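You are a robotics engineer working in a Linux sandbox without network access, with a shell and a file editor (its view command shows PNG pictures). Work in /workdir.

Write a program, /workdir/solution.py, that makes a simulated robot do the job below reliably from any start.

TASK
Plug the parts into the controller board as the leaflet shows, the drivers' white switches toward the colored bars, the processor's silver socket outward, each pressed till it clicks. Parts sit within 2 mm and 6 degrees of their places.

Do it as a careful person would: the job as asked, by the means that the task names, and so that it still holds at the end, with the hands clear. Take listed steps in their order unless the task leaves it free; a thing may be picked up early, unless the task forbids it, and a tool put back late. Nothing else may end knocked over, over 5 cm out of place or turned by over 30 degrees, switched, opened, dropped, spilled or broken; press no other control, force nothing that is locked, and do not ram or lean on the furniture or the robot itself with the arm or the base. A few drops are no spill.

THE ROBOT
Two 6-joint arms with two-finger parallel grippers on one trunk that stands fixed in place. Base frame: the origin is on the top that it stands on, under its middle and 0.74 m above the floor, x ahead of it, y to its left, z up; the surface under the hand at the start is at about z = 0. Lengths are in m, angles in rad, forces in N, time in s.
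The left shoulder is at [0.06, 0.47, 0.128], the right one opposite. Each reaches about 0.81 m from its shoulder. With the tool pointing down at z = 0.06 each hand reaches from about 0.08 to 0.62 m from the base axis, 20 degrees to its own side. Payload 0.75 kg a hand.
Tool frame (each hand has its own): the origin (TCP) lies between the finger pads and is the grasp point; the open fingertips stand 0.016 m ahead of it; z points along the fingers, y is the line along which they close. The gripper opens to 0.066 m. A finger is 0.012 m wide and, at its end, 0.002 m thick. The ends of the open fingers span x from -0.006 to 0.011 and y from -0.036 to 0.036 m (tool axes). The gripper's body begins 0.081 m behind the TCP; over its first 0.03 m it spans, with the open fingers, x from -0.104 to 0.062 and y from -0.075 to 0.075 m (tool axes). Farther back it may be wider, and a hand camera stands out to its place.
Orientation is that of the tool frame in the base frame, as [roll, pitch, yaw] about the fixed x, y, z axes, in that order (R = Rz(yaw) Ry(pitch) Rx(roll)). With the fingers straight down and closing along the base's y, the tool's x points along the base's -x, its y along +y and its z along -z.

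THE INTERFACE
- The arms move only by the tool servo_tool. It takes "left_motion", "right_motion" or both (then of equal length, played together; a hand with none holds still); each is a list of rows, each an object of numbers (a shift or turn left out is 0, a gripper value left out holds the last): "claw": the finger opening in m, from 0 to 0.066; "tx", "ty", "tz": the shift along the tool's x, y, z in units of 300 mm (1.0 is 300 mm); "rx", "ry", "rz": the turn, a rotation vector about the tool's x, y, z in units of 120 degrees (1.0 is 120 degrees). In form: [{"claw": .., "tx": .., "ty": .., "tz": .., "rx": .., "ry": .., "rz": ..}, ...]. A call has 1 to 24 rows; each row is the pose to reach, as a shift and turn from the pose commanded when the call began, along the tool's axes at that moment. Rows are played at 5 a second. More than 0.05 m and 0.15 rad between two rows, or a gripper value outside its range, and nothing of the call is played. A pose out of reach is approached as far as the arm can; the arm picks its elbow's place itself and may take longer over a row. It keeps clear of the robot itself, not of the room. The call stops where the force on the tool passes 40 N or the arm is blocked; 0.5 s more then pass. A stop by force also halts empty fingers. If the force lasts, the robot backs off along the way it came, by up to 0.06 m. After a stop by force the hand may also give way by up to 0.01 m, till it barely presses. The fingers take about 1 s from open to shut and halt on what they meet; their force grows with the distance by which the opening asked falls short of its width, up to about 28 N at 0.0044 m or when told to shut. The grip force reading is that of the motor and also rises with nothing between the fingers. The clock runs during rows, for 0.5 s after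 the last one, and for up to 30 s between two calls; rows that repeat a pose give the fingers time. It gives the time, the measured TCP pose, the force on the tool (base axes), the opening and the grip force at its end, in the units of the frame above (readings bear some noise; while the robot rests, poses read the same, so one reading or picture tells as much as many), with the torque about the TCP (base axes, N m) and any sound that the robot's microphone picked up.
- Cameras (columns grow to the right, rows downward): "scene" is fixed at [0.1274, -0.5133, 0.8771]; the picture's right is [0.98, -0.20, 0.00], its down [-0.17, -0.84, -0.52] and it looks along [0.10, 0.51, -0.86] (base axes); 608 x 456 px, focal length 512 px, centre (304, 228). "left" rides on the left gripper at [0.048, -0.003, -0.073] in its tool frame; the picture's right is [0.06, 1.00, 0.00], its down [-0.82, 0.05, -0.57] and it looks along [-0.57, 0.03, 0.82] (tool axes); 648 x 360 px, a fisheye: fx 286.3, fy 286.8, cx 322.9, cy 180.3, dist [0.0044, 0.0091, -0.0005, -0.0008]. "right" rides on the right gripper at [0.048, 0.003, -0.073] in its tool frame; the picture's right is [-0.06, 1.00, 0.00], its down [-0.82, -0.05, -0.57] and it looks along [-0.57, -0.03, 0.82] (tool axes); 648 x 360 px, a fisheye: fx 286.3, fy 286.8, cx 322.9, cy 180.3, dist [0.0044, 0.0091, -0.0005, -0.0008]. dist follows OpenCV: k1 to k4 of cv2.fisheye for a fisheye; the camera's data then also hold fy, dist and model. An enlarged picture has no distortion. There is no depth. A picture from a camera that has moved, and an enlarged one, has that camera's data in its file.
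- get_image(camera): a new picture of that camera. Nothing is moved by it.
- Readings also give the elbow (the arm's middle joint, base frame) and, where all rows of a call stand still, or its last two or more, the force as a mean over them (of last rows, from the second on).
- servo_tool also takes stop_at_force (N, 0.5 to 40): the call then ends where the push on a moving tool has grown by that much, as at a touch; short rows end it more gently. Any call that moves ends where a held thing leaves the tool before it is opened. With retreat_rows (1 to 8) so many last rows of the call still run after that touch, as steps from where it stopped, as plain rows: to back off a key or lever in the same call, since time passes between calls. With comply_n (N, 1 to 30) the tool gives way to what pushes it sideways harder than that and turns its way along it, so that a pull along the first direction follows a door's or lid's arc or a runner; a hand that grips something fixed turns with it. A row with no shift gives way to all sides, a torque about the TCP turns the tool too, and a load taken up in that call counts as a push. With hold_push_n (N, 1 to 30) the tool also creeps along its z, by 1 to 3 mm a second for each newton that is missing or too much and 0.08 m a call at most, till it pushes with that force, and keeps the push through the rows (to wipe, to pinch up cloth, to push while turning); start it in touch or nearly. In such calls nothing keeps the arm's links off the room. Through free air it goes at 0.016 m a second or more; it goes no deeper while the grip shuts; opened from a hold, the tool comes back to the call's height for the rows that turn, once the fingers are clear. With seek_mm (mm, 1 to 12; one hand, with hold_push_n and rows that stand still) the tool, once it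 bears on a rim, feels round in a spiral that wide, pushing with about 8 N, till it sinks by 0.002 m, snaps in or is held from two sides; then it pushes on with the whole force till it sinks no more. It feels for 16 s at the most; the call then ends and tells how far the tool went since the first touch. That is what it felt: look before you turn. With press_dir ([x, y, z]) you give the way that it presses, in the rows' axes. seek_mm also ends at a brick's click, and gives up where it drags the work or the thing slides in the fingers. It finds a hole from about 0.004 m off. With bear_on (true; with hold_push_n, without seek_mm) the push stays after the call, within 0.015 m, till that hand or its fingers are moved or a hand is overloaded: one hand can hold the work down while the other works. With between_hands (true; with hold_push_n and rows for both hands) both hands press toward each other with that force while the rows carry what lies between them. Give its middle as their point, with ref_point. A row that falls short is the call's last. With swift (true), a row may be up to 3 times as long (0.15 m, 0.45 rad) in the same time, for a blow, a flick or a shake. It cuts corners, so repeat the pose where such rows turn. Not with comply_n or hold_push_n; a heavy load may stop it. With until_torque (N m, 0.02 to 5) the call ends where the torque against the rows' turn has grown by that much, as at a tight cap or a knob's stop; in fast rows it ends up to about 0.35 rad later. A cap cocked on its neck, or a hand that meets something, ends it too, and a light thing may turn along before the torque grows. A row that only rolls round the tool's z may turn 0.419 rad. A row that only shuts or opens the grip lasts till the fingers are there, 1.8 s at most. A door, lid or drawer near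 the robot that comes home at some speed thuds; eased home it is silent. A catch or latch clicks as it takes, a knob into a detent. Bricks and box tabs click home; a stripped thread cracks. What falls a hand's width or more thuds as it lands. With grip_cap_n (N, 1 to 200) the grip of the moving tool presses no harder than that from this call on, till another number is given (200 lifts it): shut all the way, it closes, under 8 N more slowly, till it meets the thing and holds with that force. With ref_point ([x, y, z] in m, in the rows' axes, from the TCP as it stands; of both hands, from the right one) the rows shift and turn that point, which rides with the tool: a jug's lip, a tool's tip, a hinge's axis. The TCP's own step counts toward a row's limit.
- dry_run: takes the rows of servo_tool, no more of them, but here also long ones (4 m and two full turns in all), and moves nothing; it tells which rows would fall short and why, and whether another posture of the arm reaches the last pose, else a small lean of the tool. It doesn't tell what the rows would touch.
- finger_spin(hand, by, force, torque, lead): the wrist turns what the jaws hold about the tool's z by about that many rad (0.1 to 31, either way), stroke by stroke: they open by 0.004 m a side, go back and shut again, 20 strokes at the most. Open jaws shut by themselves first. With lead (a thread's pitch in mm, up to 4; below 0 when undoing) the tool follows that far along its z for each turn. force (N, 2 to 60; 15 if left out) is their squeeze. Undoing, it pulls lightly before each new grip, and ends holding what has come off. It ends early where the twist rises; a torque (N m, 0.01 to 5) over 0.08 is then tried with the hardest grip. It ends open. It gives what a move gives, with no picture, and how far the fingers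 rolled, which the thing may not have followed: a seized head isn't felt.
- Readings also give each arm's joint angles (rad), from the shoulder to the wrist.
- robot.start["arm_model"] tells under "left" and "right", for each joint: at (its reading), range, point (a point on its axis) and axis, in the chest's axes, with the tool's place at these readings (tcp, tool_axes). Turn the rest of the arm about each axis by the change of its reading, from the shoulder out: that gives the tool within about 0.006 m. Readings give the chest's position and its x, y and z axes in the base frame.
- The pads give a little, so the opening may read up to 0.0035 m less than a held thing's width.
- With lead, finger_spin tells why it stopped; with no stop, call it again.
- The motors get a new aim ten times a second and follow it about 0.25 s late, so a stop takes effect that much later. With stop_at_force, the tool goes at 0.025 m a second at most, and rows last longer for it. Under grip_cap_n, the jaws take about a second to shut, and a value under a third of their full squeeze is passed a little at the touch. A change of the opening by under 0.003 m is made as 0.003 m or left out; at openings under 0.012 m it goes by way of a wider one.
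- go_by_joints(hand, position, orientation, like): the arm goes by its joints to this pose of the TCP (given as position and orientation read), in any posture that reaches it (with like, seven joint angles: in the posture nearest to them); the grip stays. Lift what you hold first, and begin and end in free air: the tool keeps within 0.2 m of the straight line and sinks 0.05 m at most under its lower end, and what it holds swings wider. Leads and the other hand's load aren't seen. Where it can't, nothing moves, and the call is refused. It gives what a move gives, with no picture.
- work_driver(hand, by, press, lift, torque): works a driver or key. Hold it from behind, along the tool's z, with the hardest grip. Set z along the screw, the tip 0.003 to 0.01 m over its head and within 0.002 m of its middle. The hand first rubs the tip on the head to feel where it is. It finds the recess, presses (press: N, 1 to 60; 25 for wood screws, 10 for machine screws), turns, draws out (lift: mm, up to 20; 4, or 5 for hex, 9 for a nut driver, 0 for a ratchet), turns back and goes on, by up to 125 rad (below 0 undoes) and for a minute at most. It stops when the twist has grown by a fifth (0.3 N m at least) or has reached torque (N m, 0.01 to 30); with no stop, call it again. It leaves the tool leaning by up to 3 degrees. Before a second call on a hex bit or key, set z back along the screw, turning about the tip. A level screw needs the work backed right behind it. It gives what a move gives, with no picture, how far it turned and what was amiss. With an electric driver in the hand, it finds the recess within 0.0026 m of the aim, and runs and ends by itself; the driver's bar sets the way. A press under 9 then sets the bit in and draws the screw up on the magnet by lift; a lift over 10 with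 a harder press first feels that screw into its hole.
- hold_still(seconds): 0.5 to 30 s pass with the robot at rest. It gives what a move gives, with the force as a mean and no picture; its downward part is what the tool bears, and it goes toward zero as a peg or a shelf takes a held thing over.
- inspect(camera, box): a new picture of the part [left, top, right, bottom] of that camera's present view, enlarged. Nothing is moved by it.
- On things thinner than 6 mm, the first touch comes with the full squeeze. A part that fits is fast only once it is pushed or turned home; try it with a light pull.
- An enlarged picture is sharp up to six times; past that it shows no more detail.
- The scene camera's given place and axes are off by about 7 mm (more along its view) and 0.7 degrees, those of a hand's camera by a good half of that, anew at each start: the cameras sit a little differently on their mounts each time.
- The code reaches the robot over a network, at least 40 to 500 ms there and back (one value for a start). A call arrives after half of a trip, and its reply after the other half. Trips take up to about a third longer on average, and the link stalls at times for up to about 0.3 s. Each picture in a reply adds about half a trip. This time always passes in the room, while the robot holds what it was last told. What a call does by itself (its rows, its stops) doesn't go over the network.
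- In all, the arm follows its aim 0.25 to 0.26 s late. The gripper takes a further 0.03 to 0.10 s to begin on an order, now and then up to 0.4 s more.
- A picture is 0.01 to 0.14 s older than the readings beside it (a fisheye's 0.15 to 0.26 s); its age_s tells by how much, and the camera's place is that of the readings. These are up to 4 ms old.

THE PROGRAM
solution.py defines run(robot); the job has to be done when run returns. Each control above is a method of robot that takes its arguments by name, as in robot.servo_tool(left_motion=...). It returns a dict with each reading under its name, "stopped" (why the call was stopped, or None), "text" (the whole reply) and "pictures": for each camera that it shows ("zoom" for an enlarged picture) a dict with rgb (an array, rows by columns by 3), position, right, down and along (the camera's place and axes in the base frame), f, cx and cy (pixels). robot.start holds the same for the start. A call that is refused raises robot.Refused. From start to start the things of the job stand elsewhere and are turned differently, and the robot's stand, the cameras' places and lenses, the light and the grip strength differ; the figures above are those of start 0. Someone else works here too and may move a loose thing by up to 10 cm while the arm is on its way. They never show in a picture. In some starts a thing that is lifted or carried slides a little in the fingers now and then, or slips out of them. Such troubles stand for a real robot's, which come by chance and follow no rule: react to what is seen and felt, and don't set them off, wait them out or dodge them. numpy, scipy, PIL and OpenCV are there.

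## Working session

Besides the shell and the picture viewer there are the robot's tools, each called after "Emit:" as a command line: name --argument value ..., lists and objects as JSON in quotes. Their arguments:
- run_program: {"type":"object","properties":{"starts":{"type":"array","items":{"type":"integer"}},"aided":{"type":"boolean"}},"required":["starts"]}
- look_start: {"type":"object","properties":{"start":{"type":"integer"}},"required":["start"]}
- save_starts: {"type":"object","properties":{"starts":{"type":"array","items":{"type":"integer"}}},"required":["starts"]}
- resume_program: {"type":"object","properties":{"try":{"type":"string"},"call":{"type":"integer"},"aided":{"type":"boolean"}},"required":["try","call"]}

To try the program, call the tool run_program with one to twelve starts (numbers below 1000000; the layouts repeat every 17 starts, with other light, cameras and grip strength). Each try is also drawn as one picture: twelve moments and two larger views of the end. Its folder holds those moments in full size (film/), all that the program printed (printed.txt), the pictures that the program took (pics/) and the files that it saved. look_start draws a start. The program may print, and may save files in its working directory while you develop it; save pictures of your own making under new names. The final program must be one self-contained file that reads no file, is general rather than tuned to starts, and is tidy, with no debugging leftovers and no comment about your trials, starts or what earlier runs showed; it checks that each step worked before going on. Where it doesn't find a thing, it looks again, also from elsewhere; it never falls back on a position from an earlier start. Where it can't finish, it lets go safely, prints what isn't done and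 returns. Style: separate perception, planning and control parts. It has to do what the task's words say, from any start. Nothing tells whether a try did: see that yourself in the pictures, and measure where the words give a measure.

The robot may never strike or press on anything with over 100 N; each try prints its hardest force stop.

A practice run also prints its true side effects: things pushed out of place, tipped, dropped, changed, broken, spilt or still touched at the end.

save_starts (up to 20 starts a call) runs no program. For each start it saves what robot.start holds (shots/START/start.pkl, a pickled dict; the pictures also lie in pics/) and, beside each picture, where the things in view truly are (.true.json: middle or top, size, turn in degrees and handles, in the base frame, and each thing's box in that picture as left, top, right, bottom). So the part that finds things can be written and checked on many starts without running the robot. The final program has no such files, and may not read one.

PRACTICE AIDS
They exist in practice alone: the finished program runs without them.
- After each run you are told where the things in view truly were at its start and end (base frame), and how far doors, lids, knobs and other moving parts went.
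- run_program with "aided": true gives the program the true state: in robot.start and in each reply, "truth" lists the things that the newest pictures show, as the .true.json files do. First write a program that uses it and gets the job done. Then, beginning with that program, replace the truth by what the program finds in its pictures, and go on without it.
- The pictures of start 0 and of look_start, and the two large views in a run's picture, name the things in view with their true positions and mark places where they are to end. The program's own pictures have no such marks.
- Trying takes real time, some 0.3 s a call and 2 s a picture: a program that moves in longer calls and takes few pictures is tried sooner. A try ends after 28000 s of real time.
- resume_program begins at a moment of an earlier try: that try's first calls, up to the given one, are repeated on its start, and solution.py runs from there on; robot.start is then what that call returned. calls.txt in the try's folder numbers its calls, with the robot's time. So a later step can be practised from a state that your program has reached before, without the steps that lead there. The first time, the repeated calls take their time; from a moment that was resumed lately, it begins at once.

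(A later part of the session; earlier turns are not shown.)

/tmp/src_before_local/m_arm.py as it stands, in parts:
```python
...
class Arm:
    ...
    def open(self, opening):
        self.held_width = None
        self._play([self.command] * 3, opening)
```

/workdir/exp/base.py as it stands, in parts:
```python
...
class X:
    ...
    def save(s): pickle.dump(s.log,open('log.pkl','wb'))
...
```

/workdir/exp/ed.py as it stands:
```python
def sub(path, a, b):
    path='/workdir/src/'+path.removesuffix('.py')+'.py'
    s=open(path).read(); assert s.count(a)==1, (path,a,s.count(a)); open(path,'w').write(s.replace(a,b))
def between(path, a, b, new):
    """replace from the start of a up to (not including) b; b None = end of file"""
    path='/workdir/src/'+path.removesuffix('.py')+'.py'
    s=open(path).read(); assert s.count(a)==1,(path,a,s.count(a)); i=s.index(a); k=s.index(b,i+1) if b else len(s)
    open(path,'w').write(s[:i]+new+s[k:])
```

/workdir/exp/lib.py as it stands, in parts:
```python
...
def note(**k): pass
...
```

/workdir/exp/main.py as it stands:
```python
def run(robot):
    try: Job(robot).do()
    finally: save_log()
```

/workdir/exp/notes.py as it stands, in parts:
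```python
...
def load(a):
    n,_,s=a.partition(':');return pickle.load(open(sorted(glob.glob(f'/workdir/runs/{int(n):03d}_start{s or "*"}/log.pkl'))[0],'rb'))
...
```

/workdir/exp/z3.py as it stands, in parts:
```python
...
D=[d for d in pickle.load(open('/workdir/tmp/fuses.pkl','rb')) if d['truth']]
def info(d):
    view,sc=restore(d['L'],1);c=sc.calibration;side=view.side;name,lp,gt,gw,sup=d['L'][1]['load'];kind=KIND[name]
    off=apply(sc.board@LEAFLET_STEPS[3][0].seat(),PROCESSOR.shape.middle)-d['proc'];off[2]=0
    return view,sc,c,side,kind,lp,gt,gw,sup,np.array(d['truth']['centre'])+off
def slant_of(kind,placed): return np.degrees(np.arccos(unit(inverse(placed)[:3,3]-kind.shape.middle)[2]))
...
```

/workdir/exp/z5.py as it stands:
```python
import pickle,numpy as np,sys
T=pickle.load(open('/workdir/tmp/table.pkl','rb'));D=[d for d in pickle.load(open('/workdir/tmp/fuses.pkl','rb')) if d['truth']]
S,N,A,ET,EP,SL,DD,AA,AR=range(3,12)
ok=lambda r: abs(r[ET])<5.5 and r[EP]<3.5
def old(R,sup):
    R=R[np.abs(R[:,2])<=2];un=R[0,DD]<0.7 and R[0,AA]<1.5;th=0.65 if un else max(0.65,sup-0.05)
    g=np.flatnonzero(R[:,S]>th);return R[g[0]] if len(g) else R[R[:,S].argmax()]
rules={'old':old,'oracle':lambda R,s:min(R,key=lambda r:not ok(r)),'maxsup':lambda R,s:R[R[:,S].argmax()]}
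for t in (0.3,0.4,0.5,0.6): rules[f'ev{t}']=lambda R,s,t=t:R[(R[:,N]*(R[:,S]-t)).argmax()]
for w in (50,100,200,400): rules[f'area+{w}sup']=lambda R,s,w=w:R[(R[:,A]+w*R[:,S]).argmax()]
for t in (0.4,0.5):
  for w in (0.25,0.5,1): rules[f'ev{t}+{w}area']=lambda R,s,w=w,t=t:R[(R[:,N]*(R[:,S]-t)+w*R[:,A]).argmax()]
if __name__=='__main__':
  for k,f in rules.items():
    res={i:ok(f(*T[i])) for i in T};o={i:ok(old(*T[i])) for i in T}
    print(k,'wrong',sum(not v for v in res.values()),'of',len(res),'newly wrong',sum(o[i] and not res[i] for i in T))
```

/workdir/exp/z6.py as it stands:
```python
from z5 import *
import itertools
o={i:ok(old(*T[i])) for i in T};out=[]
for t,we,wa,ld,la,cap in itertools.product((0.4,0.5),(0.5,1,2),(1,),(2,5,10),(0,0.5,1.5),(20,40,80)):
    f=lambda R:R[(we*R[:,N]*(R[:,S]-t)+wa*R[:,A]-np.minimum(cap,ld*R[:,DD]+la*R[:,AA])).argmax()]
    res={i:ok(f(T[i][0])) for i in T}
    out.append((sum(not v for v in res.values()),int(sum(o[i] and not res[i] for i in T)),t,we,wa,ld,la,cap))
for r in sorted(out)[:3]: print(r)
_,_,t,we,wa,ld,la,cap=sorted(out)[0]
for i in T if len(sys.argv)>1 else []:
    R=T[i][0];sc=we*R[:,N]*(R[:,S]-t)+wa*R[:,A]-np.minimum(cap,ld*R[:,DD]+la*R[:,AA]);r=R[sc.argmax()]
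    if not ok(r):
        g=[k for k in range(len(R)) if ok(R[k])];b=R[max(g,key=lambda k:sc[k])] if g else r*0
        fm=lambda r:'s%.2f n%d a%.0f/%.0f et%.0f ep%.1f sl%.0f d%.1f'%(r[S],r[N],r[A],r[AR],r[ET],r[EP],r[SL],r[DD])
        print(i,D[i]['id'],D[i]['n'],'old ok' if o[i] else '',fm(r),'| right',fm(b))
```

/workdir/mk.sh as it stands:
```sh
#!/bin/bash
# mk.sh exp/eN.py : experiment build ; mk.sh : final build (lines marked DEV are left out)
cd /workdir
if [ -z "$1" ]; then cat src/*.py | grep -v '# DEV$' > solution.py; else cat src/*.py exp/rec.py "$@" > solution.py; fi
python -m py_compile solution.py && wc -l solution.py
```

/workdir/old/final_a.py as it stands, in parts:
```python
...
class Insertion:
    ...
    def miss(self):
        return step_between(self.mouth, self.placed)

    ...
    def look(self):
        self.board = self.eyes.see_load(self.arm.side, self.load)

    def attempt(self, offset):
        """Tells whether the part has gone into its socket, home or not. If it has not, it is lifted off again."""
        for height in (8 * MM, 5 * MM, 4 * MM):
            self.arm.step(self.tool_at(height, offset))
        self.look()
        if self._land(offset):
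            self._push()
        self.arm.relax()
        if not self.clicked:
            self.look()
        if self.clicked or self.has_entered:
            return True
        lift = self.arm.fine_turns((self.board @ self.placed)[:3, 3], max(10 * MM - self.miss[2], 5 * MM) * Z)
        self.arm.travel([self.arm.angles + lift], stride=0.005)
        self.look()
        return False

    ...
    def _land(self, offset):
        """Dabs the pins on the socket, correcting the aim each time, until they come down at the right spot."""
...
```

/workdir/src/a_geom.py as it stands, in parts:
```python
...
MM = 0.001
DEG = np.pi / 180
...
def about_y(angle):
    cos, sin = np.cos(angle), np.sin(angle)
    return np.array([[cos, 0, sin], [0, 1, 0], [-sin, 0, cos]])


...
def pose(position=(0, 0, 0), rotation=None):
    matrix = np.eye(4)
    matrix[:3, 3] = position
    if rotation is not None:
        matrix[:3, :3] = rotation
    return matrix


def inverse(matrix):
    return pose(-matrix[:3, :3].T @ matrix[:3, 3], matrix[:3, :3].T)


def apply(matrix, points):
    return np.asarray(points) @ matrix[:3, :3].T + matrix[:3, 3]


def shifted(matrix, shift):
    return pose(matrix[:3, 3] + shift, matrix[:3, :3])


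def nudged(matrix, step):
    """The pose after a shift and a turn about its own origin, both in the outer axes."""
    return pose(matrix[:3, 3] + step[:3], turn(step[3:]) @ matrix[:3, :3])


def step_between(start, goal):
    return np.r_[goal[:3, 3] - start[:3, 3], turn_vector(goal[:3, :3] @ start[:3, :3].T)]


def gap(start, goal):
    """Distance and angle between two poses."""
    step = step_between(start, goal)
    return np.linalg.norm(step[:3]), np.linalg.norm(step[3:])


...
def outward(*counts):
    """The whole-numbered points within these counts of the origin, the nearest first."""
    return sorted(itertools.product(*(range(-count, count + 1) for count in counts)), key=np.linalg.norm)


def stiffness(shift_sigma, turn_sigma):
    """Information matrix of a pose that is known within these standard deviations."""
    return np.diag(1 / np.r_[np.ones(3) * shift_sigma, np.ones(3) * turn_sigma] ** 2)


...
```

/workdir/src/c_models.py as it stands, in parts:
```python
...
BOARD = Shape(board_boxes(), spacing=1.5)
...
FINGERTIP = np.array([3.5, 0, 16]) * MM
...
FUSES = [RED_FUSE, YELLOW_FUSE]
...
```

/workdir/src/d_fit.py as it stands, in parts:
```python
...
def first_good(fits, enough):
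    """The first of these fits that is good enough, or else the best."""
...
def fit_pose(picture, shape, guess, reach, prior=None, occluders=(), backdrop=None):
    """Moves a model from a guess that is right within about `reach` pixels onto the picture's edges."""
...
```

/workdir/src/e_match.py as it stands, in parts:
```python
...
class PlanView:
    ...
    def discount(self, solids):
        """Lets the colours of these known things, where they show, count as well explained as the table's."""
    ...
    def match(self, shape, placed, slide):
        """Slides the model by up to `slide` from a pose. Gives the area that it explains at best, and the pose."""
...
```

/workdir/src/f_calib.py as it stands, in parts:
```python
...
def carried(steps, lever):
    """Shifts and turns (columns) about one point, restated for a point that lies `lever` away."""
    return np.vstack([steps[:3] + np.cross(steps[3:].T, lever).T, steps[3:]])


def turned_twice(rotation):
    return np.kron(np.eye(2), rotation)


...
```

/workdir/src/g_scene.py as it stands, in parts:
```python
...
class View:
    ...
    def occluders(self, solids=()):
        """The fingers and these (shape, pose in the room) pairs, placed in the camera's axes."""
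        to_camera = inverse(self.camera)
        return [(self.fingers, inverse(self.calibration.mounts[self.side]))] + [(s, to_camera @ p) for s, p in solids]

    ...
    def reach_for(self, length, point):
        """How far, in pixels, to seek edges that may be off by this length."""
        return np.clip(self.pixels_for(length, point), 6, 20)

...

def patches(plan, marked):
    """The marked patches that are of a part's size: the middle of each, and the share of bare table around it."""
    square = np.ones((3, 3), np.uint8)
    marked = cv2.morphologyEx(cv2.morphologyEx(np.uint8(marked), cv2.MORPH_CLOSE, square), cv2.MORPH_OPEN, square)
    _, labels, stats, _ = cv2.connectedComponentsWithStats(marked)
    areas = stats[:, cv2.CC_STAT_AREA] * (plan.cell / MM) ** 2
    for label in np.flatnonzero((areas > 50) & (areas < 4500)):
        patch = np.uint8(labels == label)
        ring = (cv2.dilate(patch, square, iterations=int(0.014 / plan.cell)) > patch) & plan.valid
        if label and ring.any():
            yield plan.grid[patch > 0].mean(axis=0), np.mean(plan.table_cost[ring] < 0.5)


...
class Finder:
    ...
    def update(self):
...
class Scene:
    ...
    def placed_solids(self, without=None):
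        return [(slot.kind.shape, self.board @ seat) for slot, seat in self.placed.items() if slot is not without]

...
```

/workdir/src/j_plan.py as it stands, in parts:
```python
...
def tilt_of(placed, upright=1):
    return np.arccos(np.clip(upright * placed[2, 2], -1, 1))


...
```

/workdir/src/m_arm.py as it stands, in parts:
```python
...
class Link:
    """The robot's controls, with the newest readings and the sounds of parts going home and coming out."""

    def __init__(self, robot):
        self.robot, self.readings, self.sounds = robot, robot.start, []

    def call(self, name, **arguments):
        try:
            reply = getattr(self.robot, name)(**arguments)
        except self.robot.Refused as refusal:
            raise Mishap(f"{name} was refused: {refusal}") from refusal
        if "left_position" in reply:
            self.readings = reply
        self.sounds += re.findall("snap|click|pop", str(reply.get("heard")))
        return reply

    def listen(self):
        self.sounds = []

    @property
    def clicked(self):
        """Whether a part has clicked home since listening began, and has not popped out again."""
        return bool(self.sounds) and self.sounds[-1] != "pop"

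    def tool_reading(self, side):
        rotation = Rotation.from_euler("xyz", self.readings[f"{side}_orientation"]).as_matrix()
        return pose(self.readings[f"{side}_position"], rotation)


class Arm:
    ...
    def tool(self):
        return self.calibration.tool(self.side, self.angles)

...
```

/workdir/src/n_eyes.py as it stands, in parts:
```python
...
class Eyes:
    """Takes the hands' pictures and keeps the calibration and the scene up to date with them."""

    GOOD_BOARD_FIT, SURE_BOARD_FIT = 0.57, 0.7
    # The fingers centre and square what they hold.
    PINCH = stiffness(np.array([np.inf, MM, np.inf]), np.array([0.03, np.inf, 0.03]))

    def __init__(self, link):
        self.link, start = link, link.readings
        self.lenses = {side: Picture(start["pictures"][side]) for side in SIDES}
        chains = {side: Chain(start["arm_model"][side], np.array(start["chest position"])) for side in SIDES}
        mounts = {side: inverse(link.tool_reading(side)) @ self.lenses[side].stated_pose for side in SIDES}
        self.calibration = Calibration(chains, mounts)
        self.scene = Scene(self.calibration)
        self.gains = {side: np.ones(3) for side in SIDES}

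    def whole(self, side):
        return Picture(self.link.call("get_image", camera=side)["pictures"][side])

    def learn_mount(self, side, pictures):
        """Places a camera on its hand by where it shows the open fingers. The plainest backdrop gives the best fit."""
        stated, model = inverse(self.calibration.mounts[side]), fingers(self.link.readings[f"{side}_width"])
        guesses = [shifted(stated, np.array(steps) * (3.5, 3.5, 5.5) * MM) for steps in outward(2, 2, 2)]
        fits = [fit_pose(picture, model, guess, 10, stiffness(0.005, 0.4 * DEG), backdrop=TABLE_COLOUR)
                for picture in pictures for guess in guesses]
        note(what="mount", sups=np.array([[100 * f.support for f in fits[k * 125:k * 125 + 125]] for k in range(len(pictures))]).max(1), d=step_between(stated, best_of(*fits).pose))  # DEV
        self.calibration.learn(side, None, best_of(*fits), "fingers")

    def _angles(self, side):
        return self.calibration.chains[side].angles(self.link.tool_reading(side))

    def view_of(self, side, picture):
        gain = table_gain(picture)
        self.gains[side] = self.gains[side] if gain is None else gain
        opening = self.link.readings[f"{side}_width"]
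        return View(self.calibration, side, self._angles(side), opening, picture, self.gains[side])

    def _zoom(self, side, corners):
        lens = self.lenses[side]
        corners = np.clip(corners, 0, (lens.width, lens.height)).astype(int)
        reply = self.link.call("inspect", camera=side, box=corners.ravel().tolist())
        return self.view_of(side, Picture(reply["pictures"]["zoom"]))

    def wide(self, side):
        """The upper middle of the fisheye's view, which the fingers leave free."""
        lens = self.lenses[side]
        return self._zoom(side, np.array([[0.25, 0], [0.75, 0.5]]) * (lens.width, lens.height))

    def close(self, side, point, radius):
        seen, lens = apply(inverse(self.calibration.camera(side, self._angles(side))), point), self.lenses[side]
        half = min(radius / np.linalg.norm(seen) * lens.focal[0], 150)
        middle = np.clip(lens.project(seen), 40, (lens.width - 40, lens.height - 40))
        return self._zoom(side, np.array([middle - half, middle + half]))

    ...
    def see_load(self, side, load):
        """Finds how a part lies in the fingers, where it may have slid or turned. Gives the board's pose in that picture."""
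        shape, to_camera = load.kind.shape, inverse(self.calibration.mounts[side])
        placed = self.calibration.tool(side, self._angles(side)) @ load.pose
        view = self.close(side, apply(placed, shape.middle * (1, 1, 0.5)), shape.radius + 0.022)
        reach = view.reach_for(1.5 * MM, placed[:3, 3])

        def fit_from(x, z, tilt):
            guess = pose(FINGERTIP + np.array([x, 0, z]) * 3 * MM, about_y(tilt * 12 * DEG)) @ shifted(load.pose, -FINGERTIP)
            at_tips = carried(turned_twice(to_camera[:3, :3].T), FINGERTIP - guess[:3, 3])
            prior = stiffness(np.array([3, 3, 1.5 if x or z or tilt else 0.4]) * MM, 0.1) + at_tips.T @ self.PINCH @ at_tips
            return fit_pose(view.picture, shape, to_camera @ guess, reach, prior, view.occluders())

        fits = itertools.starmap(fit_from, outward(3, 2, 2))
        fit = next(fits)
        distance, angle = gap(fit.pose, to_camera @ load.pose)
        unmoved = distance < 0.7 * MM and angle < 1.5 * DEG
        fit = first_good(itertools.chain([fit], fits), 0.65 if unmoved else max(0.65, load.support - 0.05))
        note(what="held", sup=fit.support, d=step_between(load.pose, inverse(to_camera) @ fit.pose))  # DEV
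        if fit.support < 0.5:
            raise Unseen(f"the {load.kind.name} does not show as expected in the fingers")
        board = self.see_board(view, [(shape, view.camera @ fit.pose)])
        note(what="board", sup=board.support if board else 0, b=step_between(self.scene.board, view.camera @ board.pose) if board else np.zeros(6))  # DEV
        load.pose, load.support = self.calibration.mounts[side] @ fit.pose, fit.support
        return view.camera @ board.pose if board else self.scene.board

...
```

```bash
cd /workdir/exp && cat > z4.py <<'E'
from z3 import *
C={}
for p in (0,1): C.update(pickle.load(open(f'/workdir/tmp/cands{p}.pkl','rb')))
T={};t0=time.time()
for i,cands in C.items():
    d=D[i];view,sc,c,side,kind,lp,gt,gw,sup,tc=info(d);to_camera=inverse(c.mounts[side]);cam=view.camera
    if 'n' in sys.argv[1]: view.gain=view.gain/view.gain[1]*min(view.gain[1],1.3)
    plan=view.plan(apply(cam@to_camera@lp,kind.shape.middle),kind.shape.radius+0.02,0.0006)
    if 'd' in sys.argv[1]: plan.discount([(BOARD,sc.board)]+sc.placed_solids())
    rows=[]
    for key,ps,s,n in cands:
        est=cam@ps;dd,aa=gap(ps,to_camera@lp);area=plan.match(kind.shape,est,0)[0]/MM**2
        rows.append((*key,s,n,area,tilt_of(est)/DEG-d['truth']['tilt'],np.linalg.norm(apply(est,kind.shape.middle)-tc)/MM,slant_of(kind,ps),dd/MM,aa/DEG,0))
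    T[i]=(np.array(rows),sup)
pickle.dump(T,open('/workdir/tmp/table.pkl','wb'));print((time.time()-t0)/len(T))
E
sed -i 's/(0.4,0.5),(0.5,1,2),(1,),/(0.4,0.5),(0.5,1),(0.5,1,2),/' z6.py
for p in "-" "dn" "d"; do echo $p; python z4.py $p && python z6.py; done; python z6.py v | tail -n +4
```

```text
-
0.381579802050228
(10, 0, 0.4, 1, 1, 5, 0, 80)
(11, 0, 0.5, 1, 1, 5, 0, 80)
(12, 0, 0.5, 0.5, 0.5, 2, 0, 40)
dn
0.42921803848088136
(18, 3, 0.4, 1, 2, 10, 0, 20)
(18, 3, 0.4, 1, 2, 10, 0.5, 20)
(19, 3, 0.4, 0.5, 2, 10, 0, 20)
d
0.42706709995604397
(18, 3, 0.4, 1, 2, 10, 0, 20)
(18, 3, 0.4, 1, 2, 10, 0.5, 20)
(19, 1, 0.4, 0.5, 1, 10, 0, 20)
44 025:319 403  s0.81 n202 a99/0 et-8 ep2.5 sl2 d3.6 | right s0.71 n213 a99/0 et5 ep3.4 sl10 d8.4
104 028:416 470  s0.74 n203 a193/0 et2 ep4.9 sl119 d0.4 | right s0.41 n214 a154/0 et-3 ep3.4 sl113 d2.3
112 028:417 478  s0.87 n155 a70/0 et-18 ep4.0 sl4 d0.1 | right s0.75 n219 a75/0 et-0 ep1.2 sl12 d6.2
146 030:417 525  s0.81 n196 a62/0 et-12 ep2.8 sl3 d0.4 | right s0.75 n217 a67/0 et1 ep2.6 sl14 d4.4
206 031:450 536  s0.68 n264 a181/0 et1 ep4.8 sl115 d0.3 | right s0.44 n263 a143/0 et-1 ep3.4 sl112 d1.8
226 031:455 502  s0.86 n202 a97/0 et10 ep1.6 sl3 d9.3 | right s0.83 n211 a94/0 et-1 ep1.5 sl8 d6.4
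280 032:463 408  s0.92 n155 a76/0 et15 ep1.9 sl5 d1.0 | right s0.67 n242 a66/0 et0 ep0.9 sl19 d6.2
286 032:463 466 old ok s0.83 n207 a29/0 et8 ep1.5 sl3 d3.7 | right s0.87 n204 a19/0 et-0 ep0.5 sl14 d1.2
288 032:463 479 old ok s0.85 n194 a19/0 et8 ep0.7 sl6 d3.5 | right s0.84 n200 a8/0 et-1 ep0.9 sl11 d0.9
360 034:506 419  s0.58 n254 a218/0 et-13 ep1.9 sl33 d18.7 | right s0.00 n0 a0/0 et-0 ep0.0 sl0 d0.0
366 034:506 460  s0.73 n168 a182/0 et8 ep1.7 sl85 d1.5 | right s0.00 n0 a0/0 et0 ep0.0 sl0 d0.0
109 028:417 466 old ok s0.78 n190 a90/0 et-9 ep3.2 sl3 d0.7 | right s0.73 n219 a93/0 et-0 ep1.5 sl13 d2.9
111 028:417 472  s0.88 n155 a74/0 et-17 ep4.5 sl4 d0.3 | right s0.75 n220 a78/0 et-1 ep1.4 sl12 d5.9
119 028:430 476  s0.80 n203 a192/0 et3 ep3.9 sl120 d0.3 | right s0.76 n203 a192/0 et-3 ep3.5 sl114 d1.6
143 030:417 512  s0.92 n155 a84/0 et-10 ep3.4 sl4 d0.5 | right s0.75 n218 a82/0 et1 ep2.7 sl14 d3.6
147 030:417 527  s0.77 n189 a61/0 et-10 ep3.1 sl4 d0.1 | right s0.73 n215 a70/0 et-0 ep1.7 sl12 d3.9
149 030:417 540  s0.76 n223 a59/0 et13 ep8.9 sl12 d6.3 | right s0.70 n223 a62/0 et4 ep2.3 sl5 d4.9
279 032:463 406  s0.79 n207 a33/0 et17 ep2.5 sl3 d6.7 | right s0.67 n243 a13/0 et1 ep1.1 sl18 d1.3
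```

```bash
cd /workdir/exp && python z4.py - && cat > z8.py <<'E'
from z5 import *
o={i:old(*T[i]) for i in T}
def mk(keep,t=0.4,ld=5,tilts=6,big=(2,1),bonus=0):
    def f(R,sup):
        if R[0,S]>keep and R[0,DD]<0.7 and R[0,AA]<1.5: return R[0]
        R=R[(np.abs(R[:,2])<=tilts)&((np.abs(R[:,2])<=2)|(np.abs(R[:,0])<=big[0])&(np.abs(R[:,1])<=big[1]))] if big!='all' else R[(np.abs(R[:,0])<=2)&(np.abs(R[:,1])<=1)&(np.abs(R[:,2])<=tilts)]
        sc=R[:,N]*(R[:,S]-t)+R[:,A]-ld*R[:,DD];sc[0]+=bonus
        return R[sc.argmax()]
    return f
print('old ok: mean |tilt err| %.2f pos %.2f'%tuple(np.mean([(abs(r[ET]),r[EP]) for r in o.values() if ok(r)],axis=0)))
for name,f in {'always':mk(2),'keep.65':mk(.65),'keep.7':mk(.7),'keep.75':mk(.75),'bonus10':mk(2,bonus=10),'bonus20':mk(2,bonus=20),'k.65 small':mk(.65,big='all'),'k.65 t5':mk(.65,big='all',tilts=5),'k.65 ld4':mk(.65,ld=4),'k.65 ld6':mk(.65,ld=6),'k.65 b10':mk(.65,bonus=10),'b10 small':mk(2,big='all',bonus=10)}.items():
    r={i:f(*T[i]) for i in T};g=[i for i in T if ok(o[i])]
    print(f'{name:11s}','wrong',sum(not ok(v) for v in r.values()),'newly',sum(not ok(r[i]) for i in g),'on old-ok: tilt %.2f pos %.2f'%tuple(np.mean([(abs(r[i][ET]),r[i][EP]) for i in g],axis=0)),'worse by 2deg/0.8mm',sum(abs(r[i][ET])>abs(o[i][ET])+2 or r[i][EP]>o[i][EP]+0.8 for i in g), 'gross',sum(abs(v[ET])>15 or v[EP]>6 for v in r.values()))
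print('old gross',sum(abs(v[ET])>15 or v[EP]>6 for v in o.values()))
E
python z8.py
```

```text
0.4064784775003355
old ok: mean |tilt err| 0.77 pos 1.46
always      wrong 10 newly 0 on old-ok: tilt 0.68 pos 1.43 worse by 2deg/0.8mm 1 gross 2
keep.65     wrong 18 newly 0 on old-ok: tilt 0.70 pos 1.43 worse by 2deg/0.8mm 1 gross 4
keep.7      wrong 17 newly 0 on old-ok: tilt 0.69 pos 1.42 worse by 2deg/0.8mm 1 gross 4
keep.75     wrong 16 newly 0 on old-ok: tilt 0.69 pos 1.42 worse by 2deg/0.8mm 1 gross 4
bonus10     wrong 12 newly 0 on old-ok: tilt 0.66 pos 1.43 worse by 2deg/0.8mm 0 gross 3
bonus20     wrong 17 newly 0 on old-ok: tilt 0.68 pos 1.43 worse by 2deg/0.8mm 0 gross 3
k.65 small  wrong 18 newly 0 on old-ok: tilt 0.70 pos 1.43 worse by 2deg/0.8mm 1 gross 4
k.65 t5     wrong 18 newly 0 on old-ok: tilt 0.70 pos 1.43 worse by 2deg/0.8mm 1 gross 4
k.65 ld4    wrong 20 newly 1 on old-ok: tilt 0.70 pos 1.44 worse by 2deg/0.8mm 1 gross 4
k.65 ld6    wrong 17 newly 0 on old-ok: tilt 0.69 pos 1.44 worse by 2deg/0.8mm 1 gross 4
k.65 b10    wrong 18 newly 0 on old-ok: tilt 0.66 pos 1.43 worse by 2deg/0.8mm 0 gross 4
b10 small   wrong 12 newly 0 on old-ok: tilt 0.66 pos 1.43 worse by 2deg/0.8mm 0 gross 3
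old gross 13
```

```bash
cd /workdir/exp && cat > /tmp/x.py <<'E'
from ed import *
sub('g_scene','''def patches(plan, marked):''','''# The fingers centre and square what they hold.
PINCH = stiffness(np.array([np.inf, MM, np.inf]), np.array([0.03, np.inf, 0.03]))


def held_fits(view, shape, held, counts):
    """Fits of a part from its last pose in the tool, and then from guesses at how it may have slid and turned there."""
    to_camera = inverse(view.mount)
    reach = view.reach_for(1.5 * MM, apply(view.camera @ to_camera, held[:3, 3]))
    for x, z, tilt in outward(*counts):
        guess = pose(FINGERTIP + np.array([x, 0, z]) * 3 * MM, about_y(tilt * 12 * DEG)) @ shifted(held, -FINGERTIP)
        at_tips = carried(turned_twice(to_camera[:3, :3].T), FINGERTIP - guess[:3, 3])
        prior = stiffness(np.array([3, 3, 1.5 if x or z or tilt else 0.4]) * MM, 0.1) + at_tips.T @ PINCH @ at_tips
        yield fit_pose(view.picture, shape, to_camera @ guess, reach, prior, view.occluders())


def fit_held(view, shape, held, last_support):
    """The fit of a held part that is nearest to its last pose in the tool and good enough."""
    fits = held_fits(view, shape, held, (3, 2, 2))
    fit = next(fits)
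    distance, angle = gap(view.mount @ fit.pose, held)
    unmoved = distance < 0.7 * MM and angle < 1.5 * DEG
    return first_good(itertools.chain([fit], fits), 0.65 if unmoved else max(0.65, last_support - 0.05))


def fit_held_fuse(view, shape, held):
    """Seen end-on, a fuse has so few edges that it fits nearly anywhere. So its fits are weighed by all that they explain."""
    last = view.camera @ inverse(view.mount) @ held
    plan = view.plan(apply(last, shape.middle), shape.radius + 0.02, 0.0006)

    def evidence(fit):
        placed = view.camera @ fit.pose
        area = plan.match(shape, placed, 0)[0]
        return fit.count * (fit.support - 0.4) + area / MM ** 2 - 5 * gap(placed, last)[0] / MM

    return max(held_fits(view, shape, held, (2, 1, 6)), key=evidence)


def patches(plan, marked):''')
sub('g_scene','''    @property
    def camera(self):
        return self.calibration.camera(self.side, self.angles)
''','''    @property
    def camera(self):
        return self.calibration.camera(self.side, self.angles)

    @property
    def mount(self):
        return self.calibration.mounts[self.side]
''')
sub('g_scene','inverse(self.calibration.mounts[self.side]))] +','inverse(self.mount))] +')
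sub('n_eyes','''    # The fingers centre and square what they hold.
    PINCH = stiffness(np.array([np.inf, MM, np.inf]), np.array([0.03, np.inf, 0.03]))
''','')
between('n_eyes','        shape, to_camera = load.kind.shape, inverse(','        if fit.support < 0.5:','''        shape, placed = load.kind.shape, self.calibration.tool(side, self._angles(side)) @ load.pose
        view = self.close(side, apply(placed, shape.middle * (1, 1, 0.5)), shape.radius + 0.022)
        if load.kind in FUSES:
            fit = fit_held_fuse(view, shape, load.pose)
        else:
            fit = fit_held(view, shape, load.pose, load.support)
        note(what="held", sup=fit.support, d=step_between(load.pose, view.mount @ fit.pose))  # DEV
''')
sub('n_eyes','load.pose, load.support = self.calibration.mounts[side] @ fit.pose','load.pose, load.support = view.mount @ fit.pose')
E
PYTHONPATH=.:$PYTHONPATH python /tmp/x.py && cat > z9.py <<'E'
from z3 import *
rows=[];t0=time.time()
for i,d in enumerate(D):
    if i%2!=int(sys.argv[1]): continue
    view,sc,c,side,kind,lp,gt,gw,sup,tc=info(d);tool=c.tool(side,view.angles)
    f=fit_held_fuse(view,kind.shape,lp);new=view.camera@f.pose;old=tool@nudged(lp,d['note']['d'])
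    e=lambda p:(tilt_of(p)/DEG-d['truth']['tilt'],np.linalg.norm(apply(p,kind.shape.middle)-tc)/MM)
    rows.append((i,*e(old),*e(new),f.support,gap(old,new)[0]/MM))
np.save(f'/workdir/tmp/z9_{sys.argv[1]}.npy',rows);print((time.time()-t0)/len(rows))
E
(OMP_NUM_THREADS=1 python z9.py 0 & OMP_NUM_THREADS=1 python z9.py 1; wait)
```

```text
Still running in the background as job /tmp/bash_jobs.1000/758640ff880f (pid 12077).
```

```bash
cd /workdir/exp && cat /tmp/bash_jobs.1000/758640ff880f/std* && python - <<'E'
import numpy as np,pickle
D=[d for d in pickle.load(open('/workdir/tmp/fuses.pkl','rb')) if d['truth']]
R=np.vstack([np.load(f'/workdir/tmp/z9_{k}.npy') for k in(0,1)])
oo=(abs(R[:,1])<5.5)&(R[:,2]<3.5);nn=(abs(R[:,3])<5.5)&(R[:,4]<3.5)
print(len(R),'old wrong',(~oo).sum(),'new wrong',(~nn).sum(),'newly',(oo&~nn).sum(),'on old-ok',np.abs(R[oo,1:5]).mean(0).round(2),'min sup',R[:,5].min().round(2))
for r in R[~nn|oo&(R[:,6]>1.2)]: d=D[int(r[0])];print(d['id'],d['n'],d['tag'],'T' if d['touched'] else '-',r[1:].round(1))
E
```

```text
3.177779416243235
3.264305453025858
383 old wrong 45 new wrong 15 newly 2 on old-ok [0.68 1.45 0.65 1.44] min sup 0.5
025:313 436 10 A T [ 1.7  2.3 -0.2  0.3  0.8  4.5]
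025:319 403 10 A - [-11.1   3.1  -9.7   2.7   0.9   0.7]
028:311 746 20 A T [-5.1  0.7 -0.5  1.3  0.8  2. ]
028:408 536 20 A - [-1.8  2.3 -0.8  1.3  0.8  1.9]
028:416 470 table - [1.7 4.9 3.2 4.5 0.7 1.1]
030:417 514 20 A T [-4.7  2.  -0.8  1.6  0.8  1.4]
031:450 536 table - [1.8 4.7 4.8 4.5 0.7 1.3]
031:455 502 10 A - [-9.1  1.8 -6.6  1.5  0.8  1.1]
032:457 493 table - [-0.3  0.6  1.5  1.7  0.8  1.5]
032:463 408 20 A T [10.5  1.7 14.7  1.9  0.9  1.4]
032:467 445 table - [3.1 3.9 3.3 3.7 0.8 0.4]
034:506 419 10 A T [-64.5  12.2  -1.    7.3   0.5  12.7]
034:506 460 table - [9.6 1.9 7.7 1.7 0.7 1.7]
025:319 407 10 A - [ -1.5   2.2 -10.2   2.6   0.8   2.8]
028:401 461 10 A T [1.4 3.  0.9 1.7 0.8 1.4]
028:401 468 10 A T [ 0.6  0.7 -0.2  2.8  0.8  2.3]
028:408 488 10 A T [-1.8  0.9 -0.2  0.8  0.9  1.5]
028:408 532 20 A - [-0.2  1.6  0.3  0.6  0.7  1.5]
028:409 505 20 A - [1.6 2.2 2.8 4.2 0.8 2. ]
028:417 466 20 A T [-5.3  2.3 -0.2  1.5  0.7  1.7]
028:430 476 table - [2.9 4.  3.  3.9 0.8 0.1]
030:417 518 20 A T [1.9 3.  0.3 1.2 0.7 3.9]
030:417 540 20 A T [ 4.9  5.2 22.6  2.7  0.6 11.8]
030:442 543 20 A - [1.1 2.1 0.2 1.4 0.8 1.4]
030:447 487 table - [3.2 3.7 3.2 3.7 0.8 0. ]
031:455 506 10 A - [ 3.8  1.2 -0.8  1.5  0.8  2.4]
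032:458 482 20 A - [-1.8  2.  -0.9  2.2  0.7  1.8]
032:463 412 20 A T [-6.   1.6  2.2  3.7  0.7  2.8]
034:501 462 table - [2.7 4.9 4.  4.8 0.8 0.8]
```

```bash
cd /workdir/exp && cat > /tmp/y.py <<'E'
import glob,pickle,numpy as np,collections
res=collections.defaultdict(list)
for f in sorted(glob.glob('/workdir/runs/03[024]_start*/log.pkl')+glob.glob('/workdir/runs/02[58]_start*/log.pkl')):
    L=pickle.load(open(f,'rb'));N=[(e['n'],n) for e in L for n in e.get('notes',[]) if n['what'] in('MOVE','hover','look','dab','push','MISHAP')];kind=None
    for k,(i,n) in enumerate(N):
        if n['what']=='MOVE': kind=n['kind']
        if n['what']=='look' and N[k-1][1]['what']=='hover':
            a=np.degrees(np.linalg.norm(n['d'][3:]));clicked=False
            for _,m in N[k+1:]:
                if m['what'] not in('dab','push'): break
                clicked|=bool(m.get('click'))
            res[(min(int(a//2)*2,8))].append(clicked)
            if a>5: print(f.split('/')[3],i,kind,round(a,1),clicked)
for k in sorted(res): print('tilt',k,len(res[k]),'clicked at once',sum(res[k]))
E
python /tmp/y.py
```

```text
025_start308 159 terminal block 5.8 False
025_start313 425 red fuse 11.9 False
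025_start313 436 red fuse 7.9 False
025_start319 407 red fuse 9.9 True
028_start311 741 yellow fuse 15.1 False
028_start401 449 red fuse 27.3 False
028_start408 164 terminal block 6.1 True
028_start416 178 terminal block 5.9 True
028_start417 461 yellow fuse 8.9 False
030_start417 507 yellow fuse 8.7 False
030_start417 518 yellow fuse 7.1 False
030_start440 192 terminal block 5.4 True
tilt 0 925 clicked at once 835
tilt 2 17 clicked at once 13
tilt 4 8 clicked at once 6
tilt 6 3 clicked at once 1
tilt 8 6 clicked at once 1
```

```bash
cd /workdir/exp && cat > /tmp/x.py <<'E'
from ed import *
sub('p_plug','''        self.look()
        if self._land(offset):''','''        self.look()
        if np.linalg.norm(self.miss[3:]) > 7 * DEG:      # it has turned in the fingers on the way down
            return False
        if self._land(offset):''')
sub('p_plug','If it has not, it is lifted off again."""','If it has not, it is left hovering."""')
E
PYTHONPATH=.:$PYTHONPATH python /tmp/x.py && cd .. && ./mk.sh && python /tmp/unused.py && ./mk.sh exp/main.py
```

```text
2518 solution.py
unused ['__init__', 'run']
unused local cast {'prints'}
unused local outline_points {'eye'}
undefined set()
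max len 126 over 120 33 over 130 0 over 140 0
2576 solution.py
```

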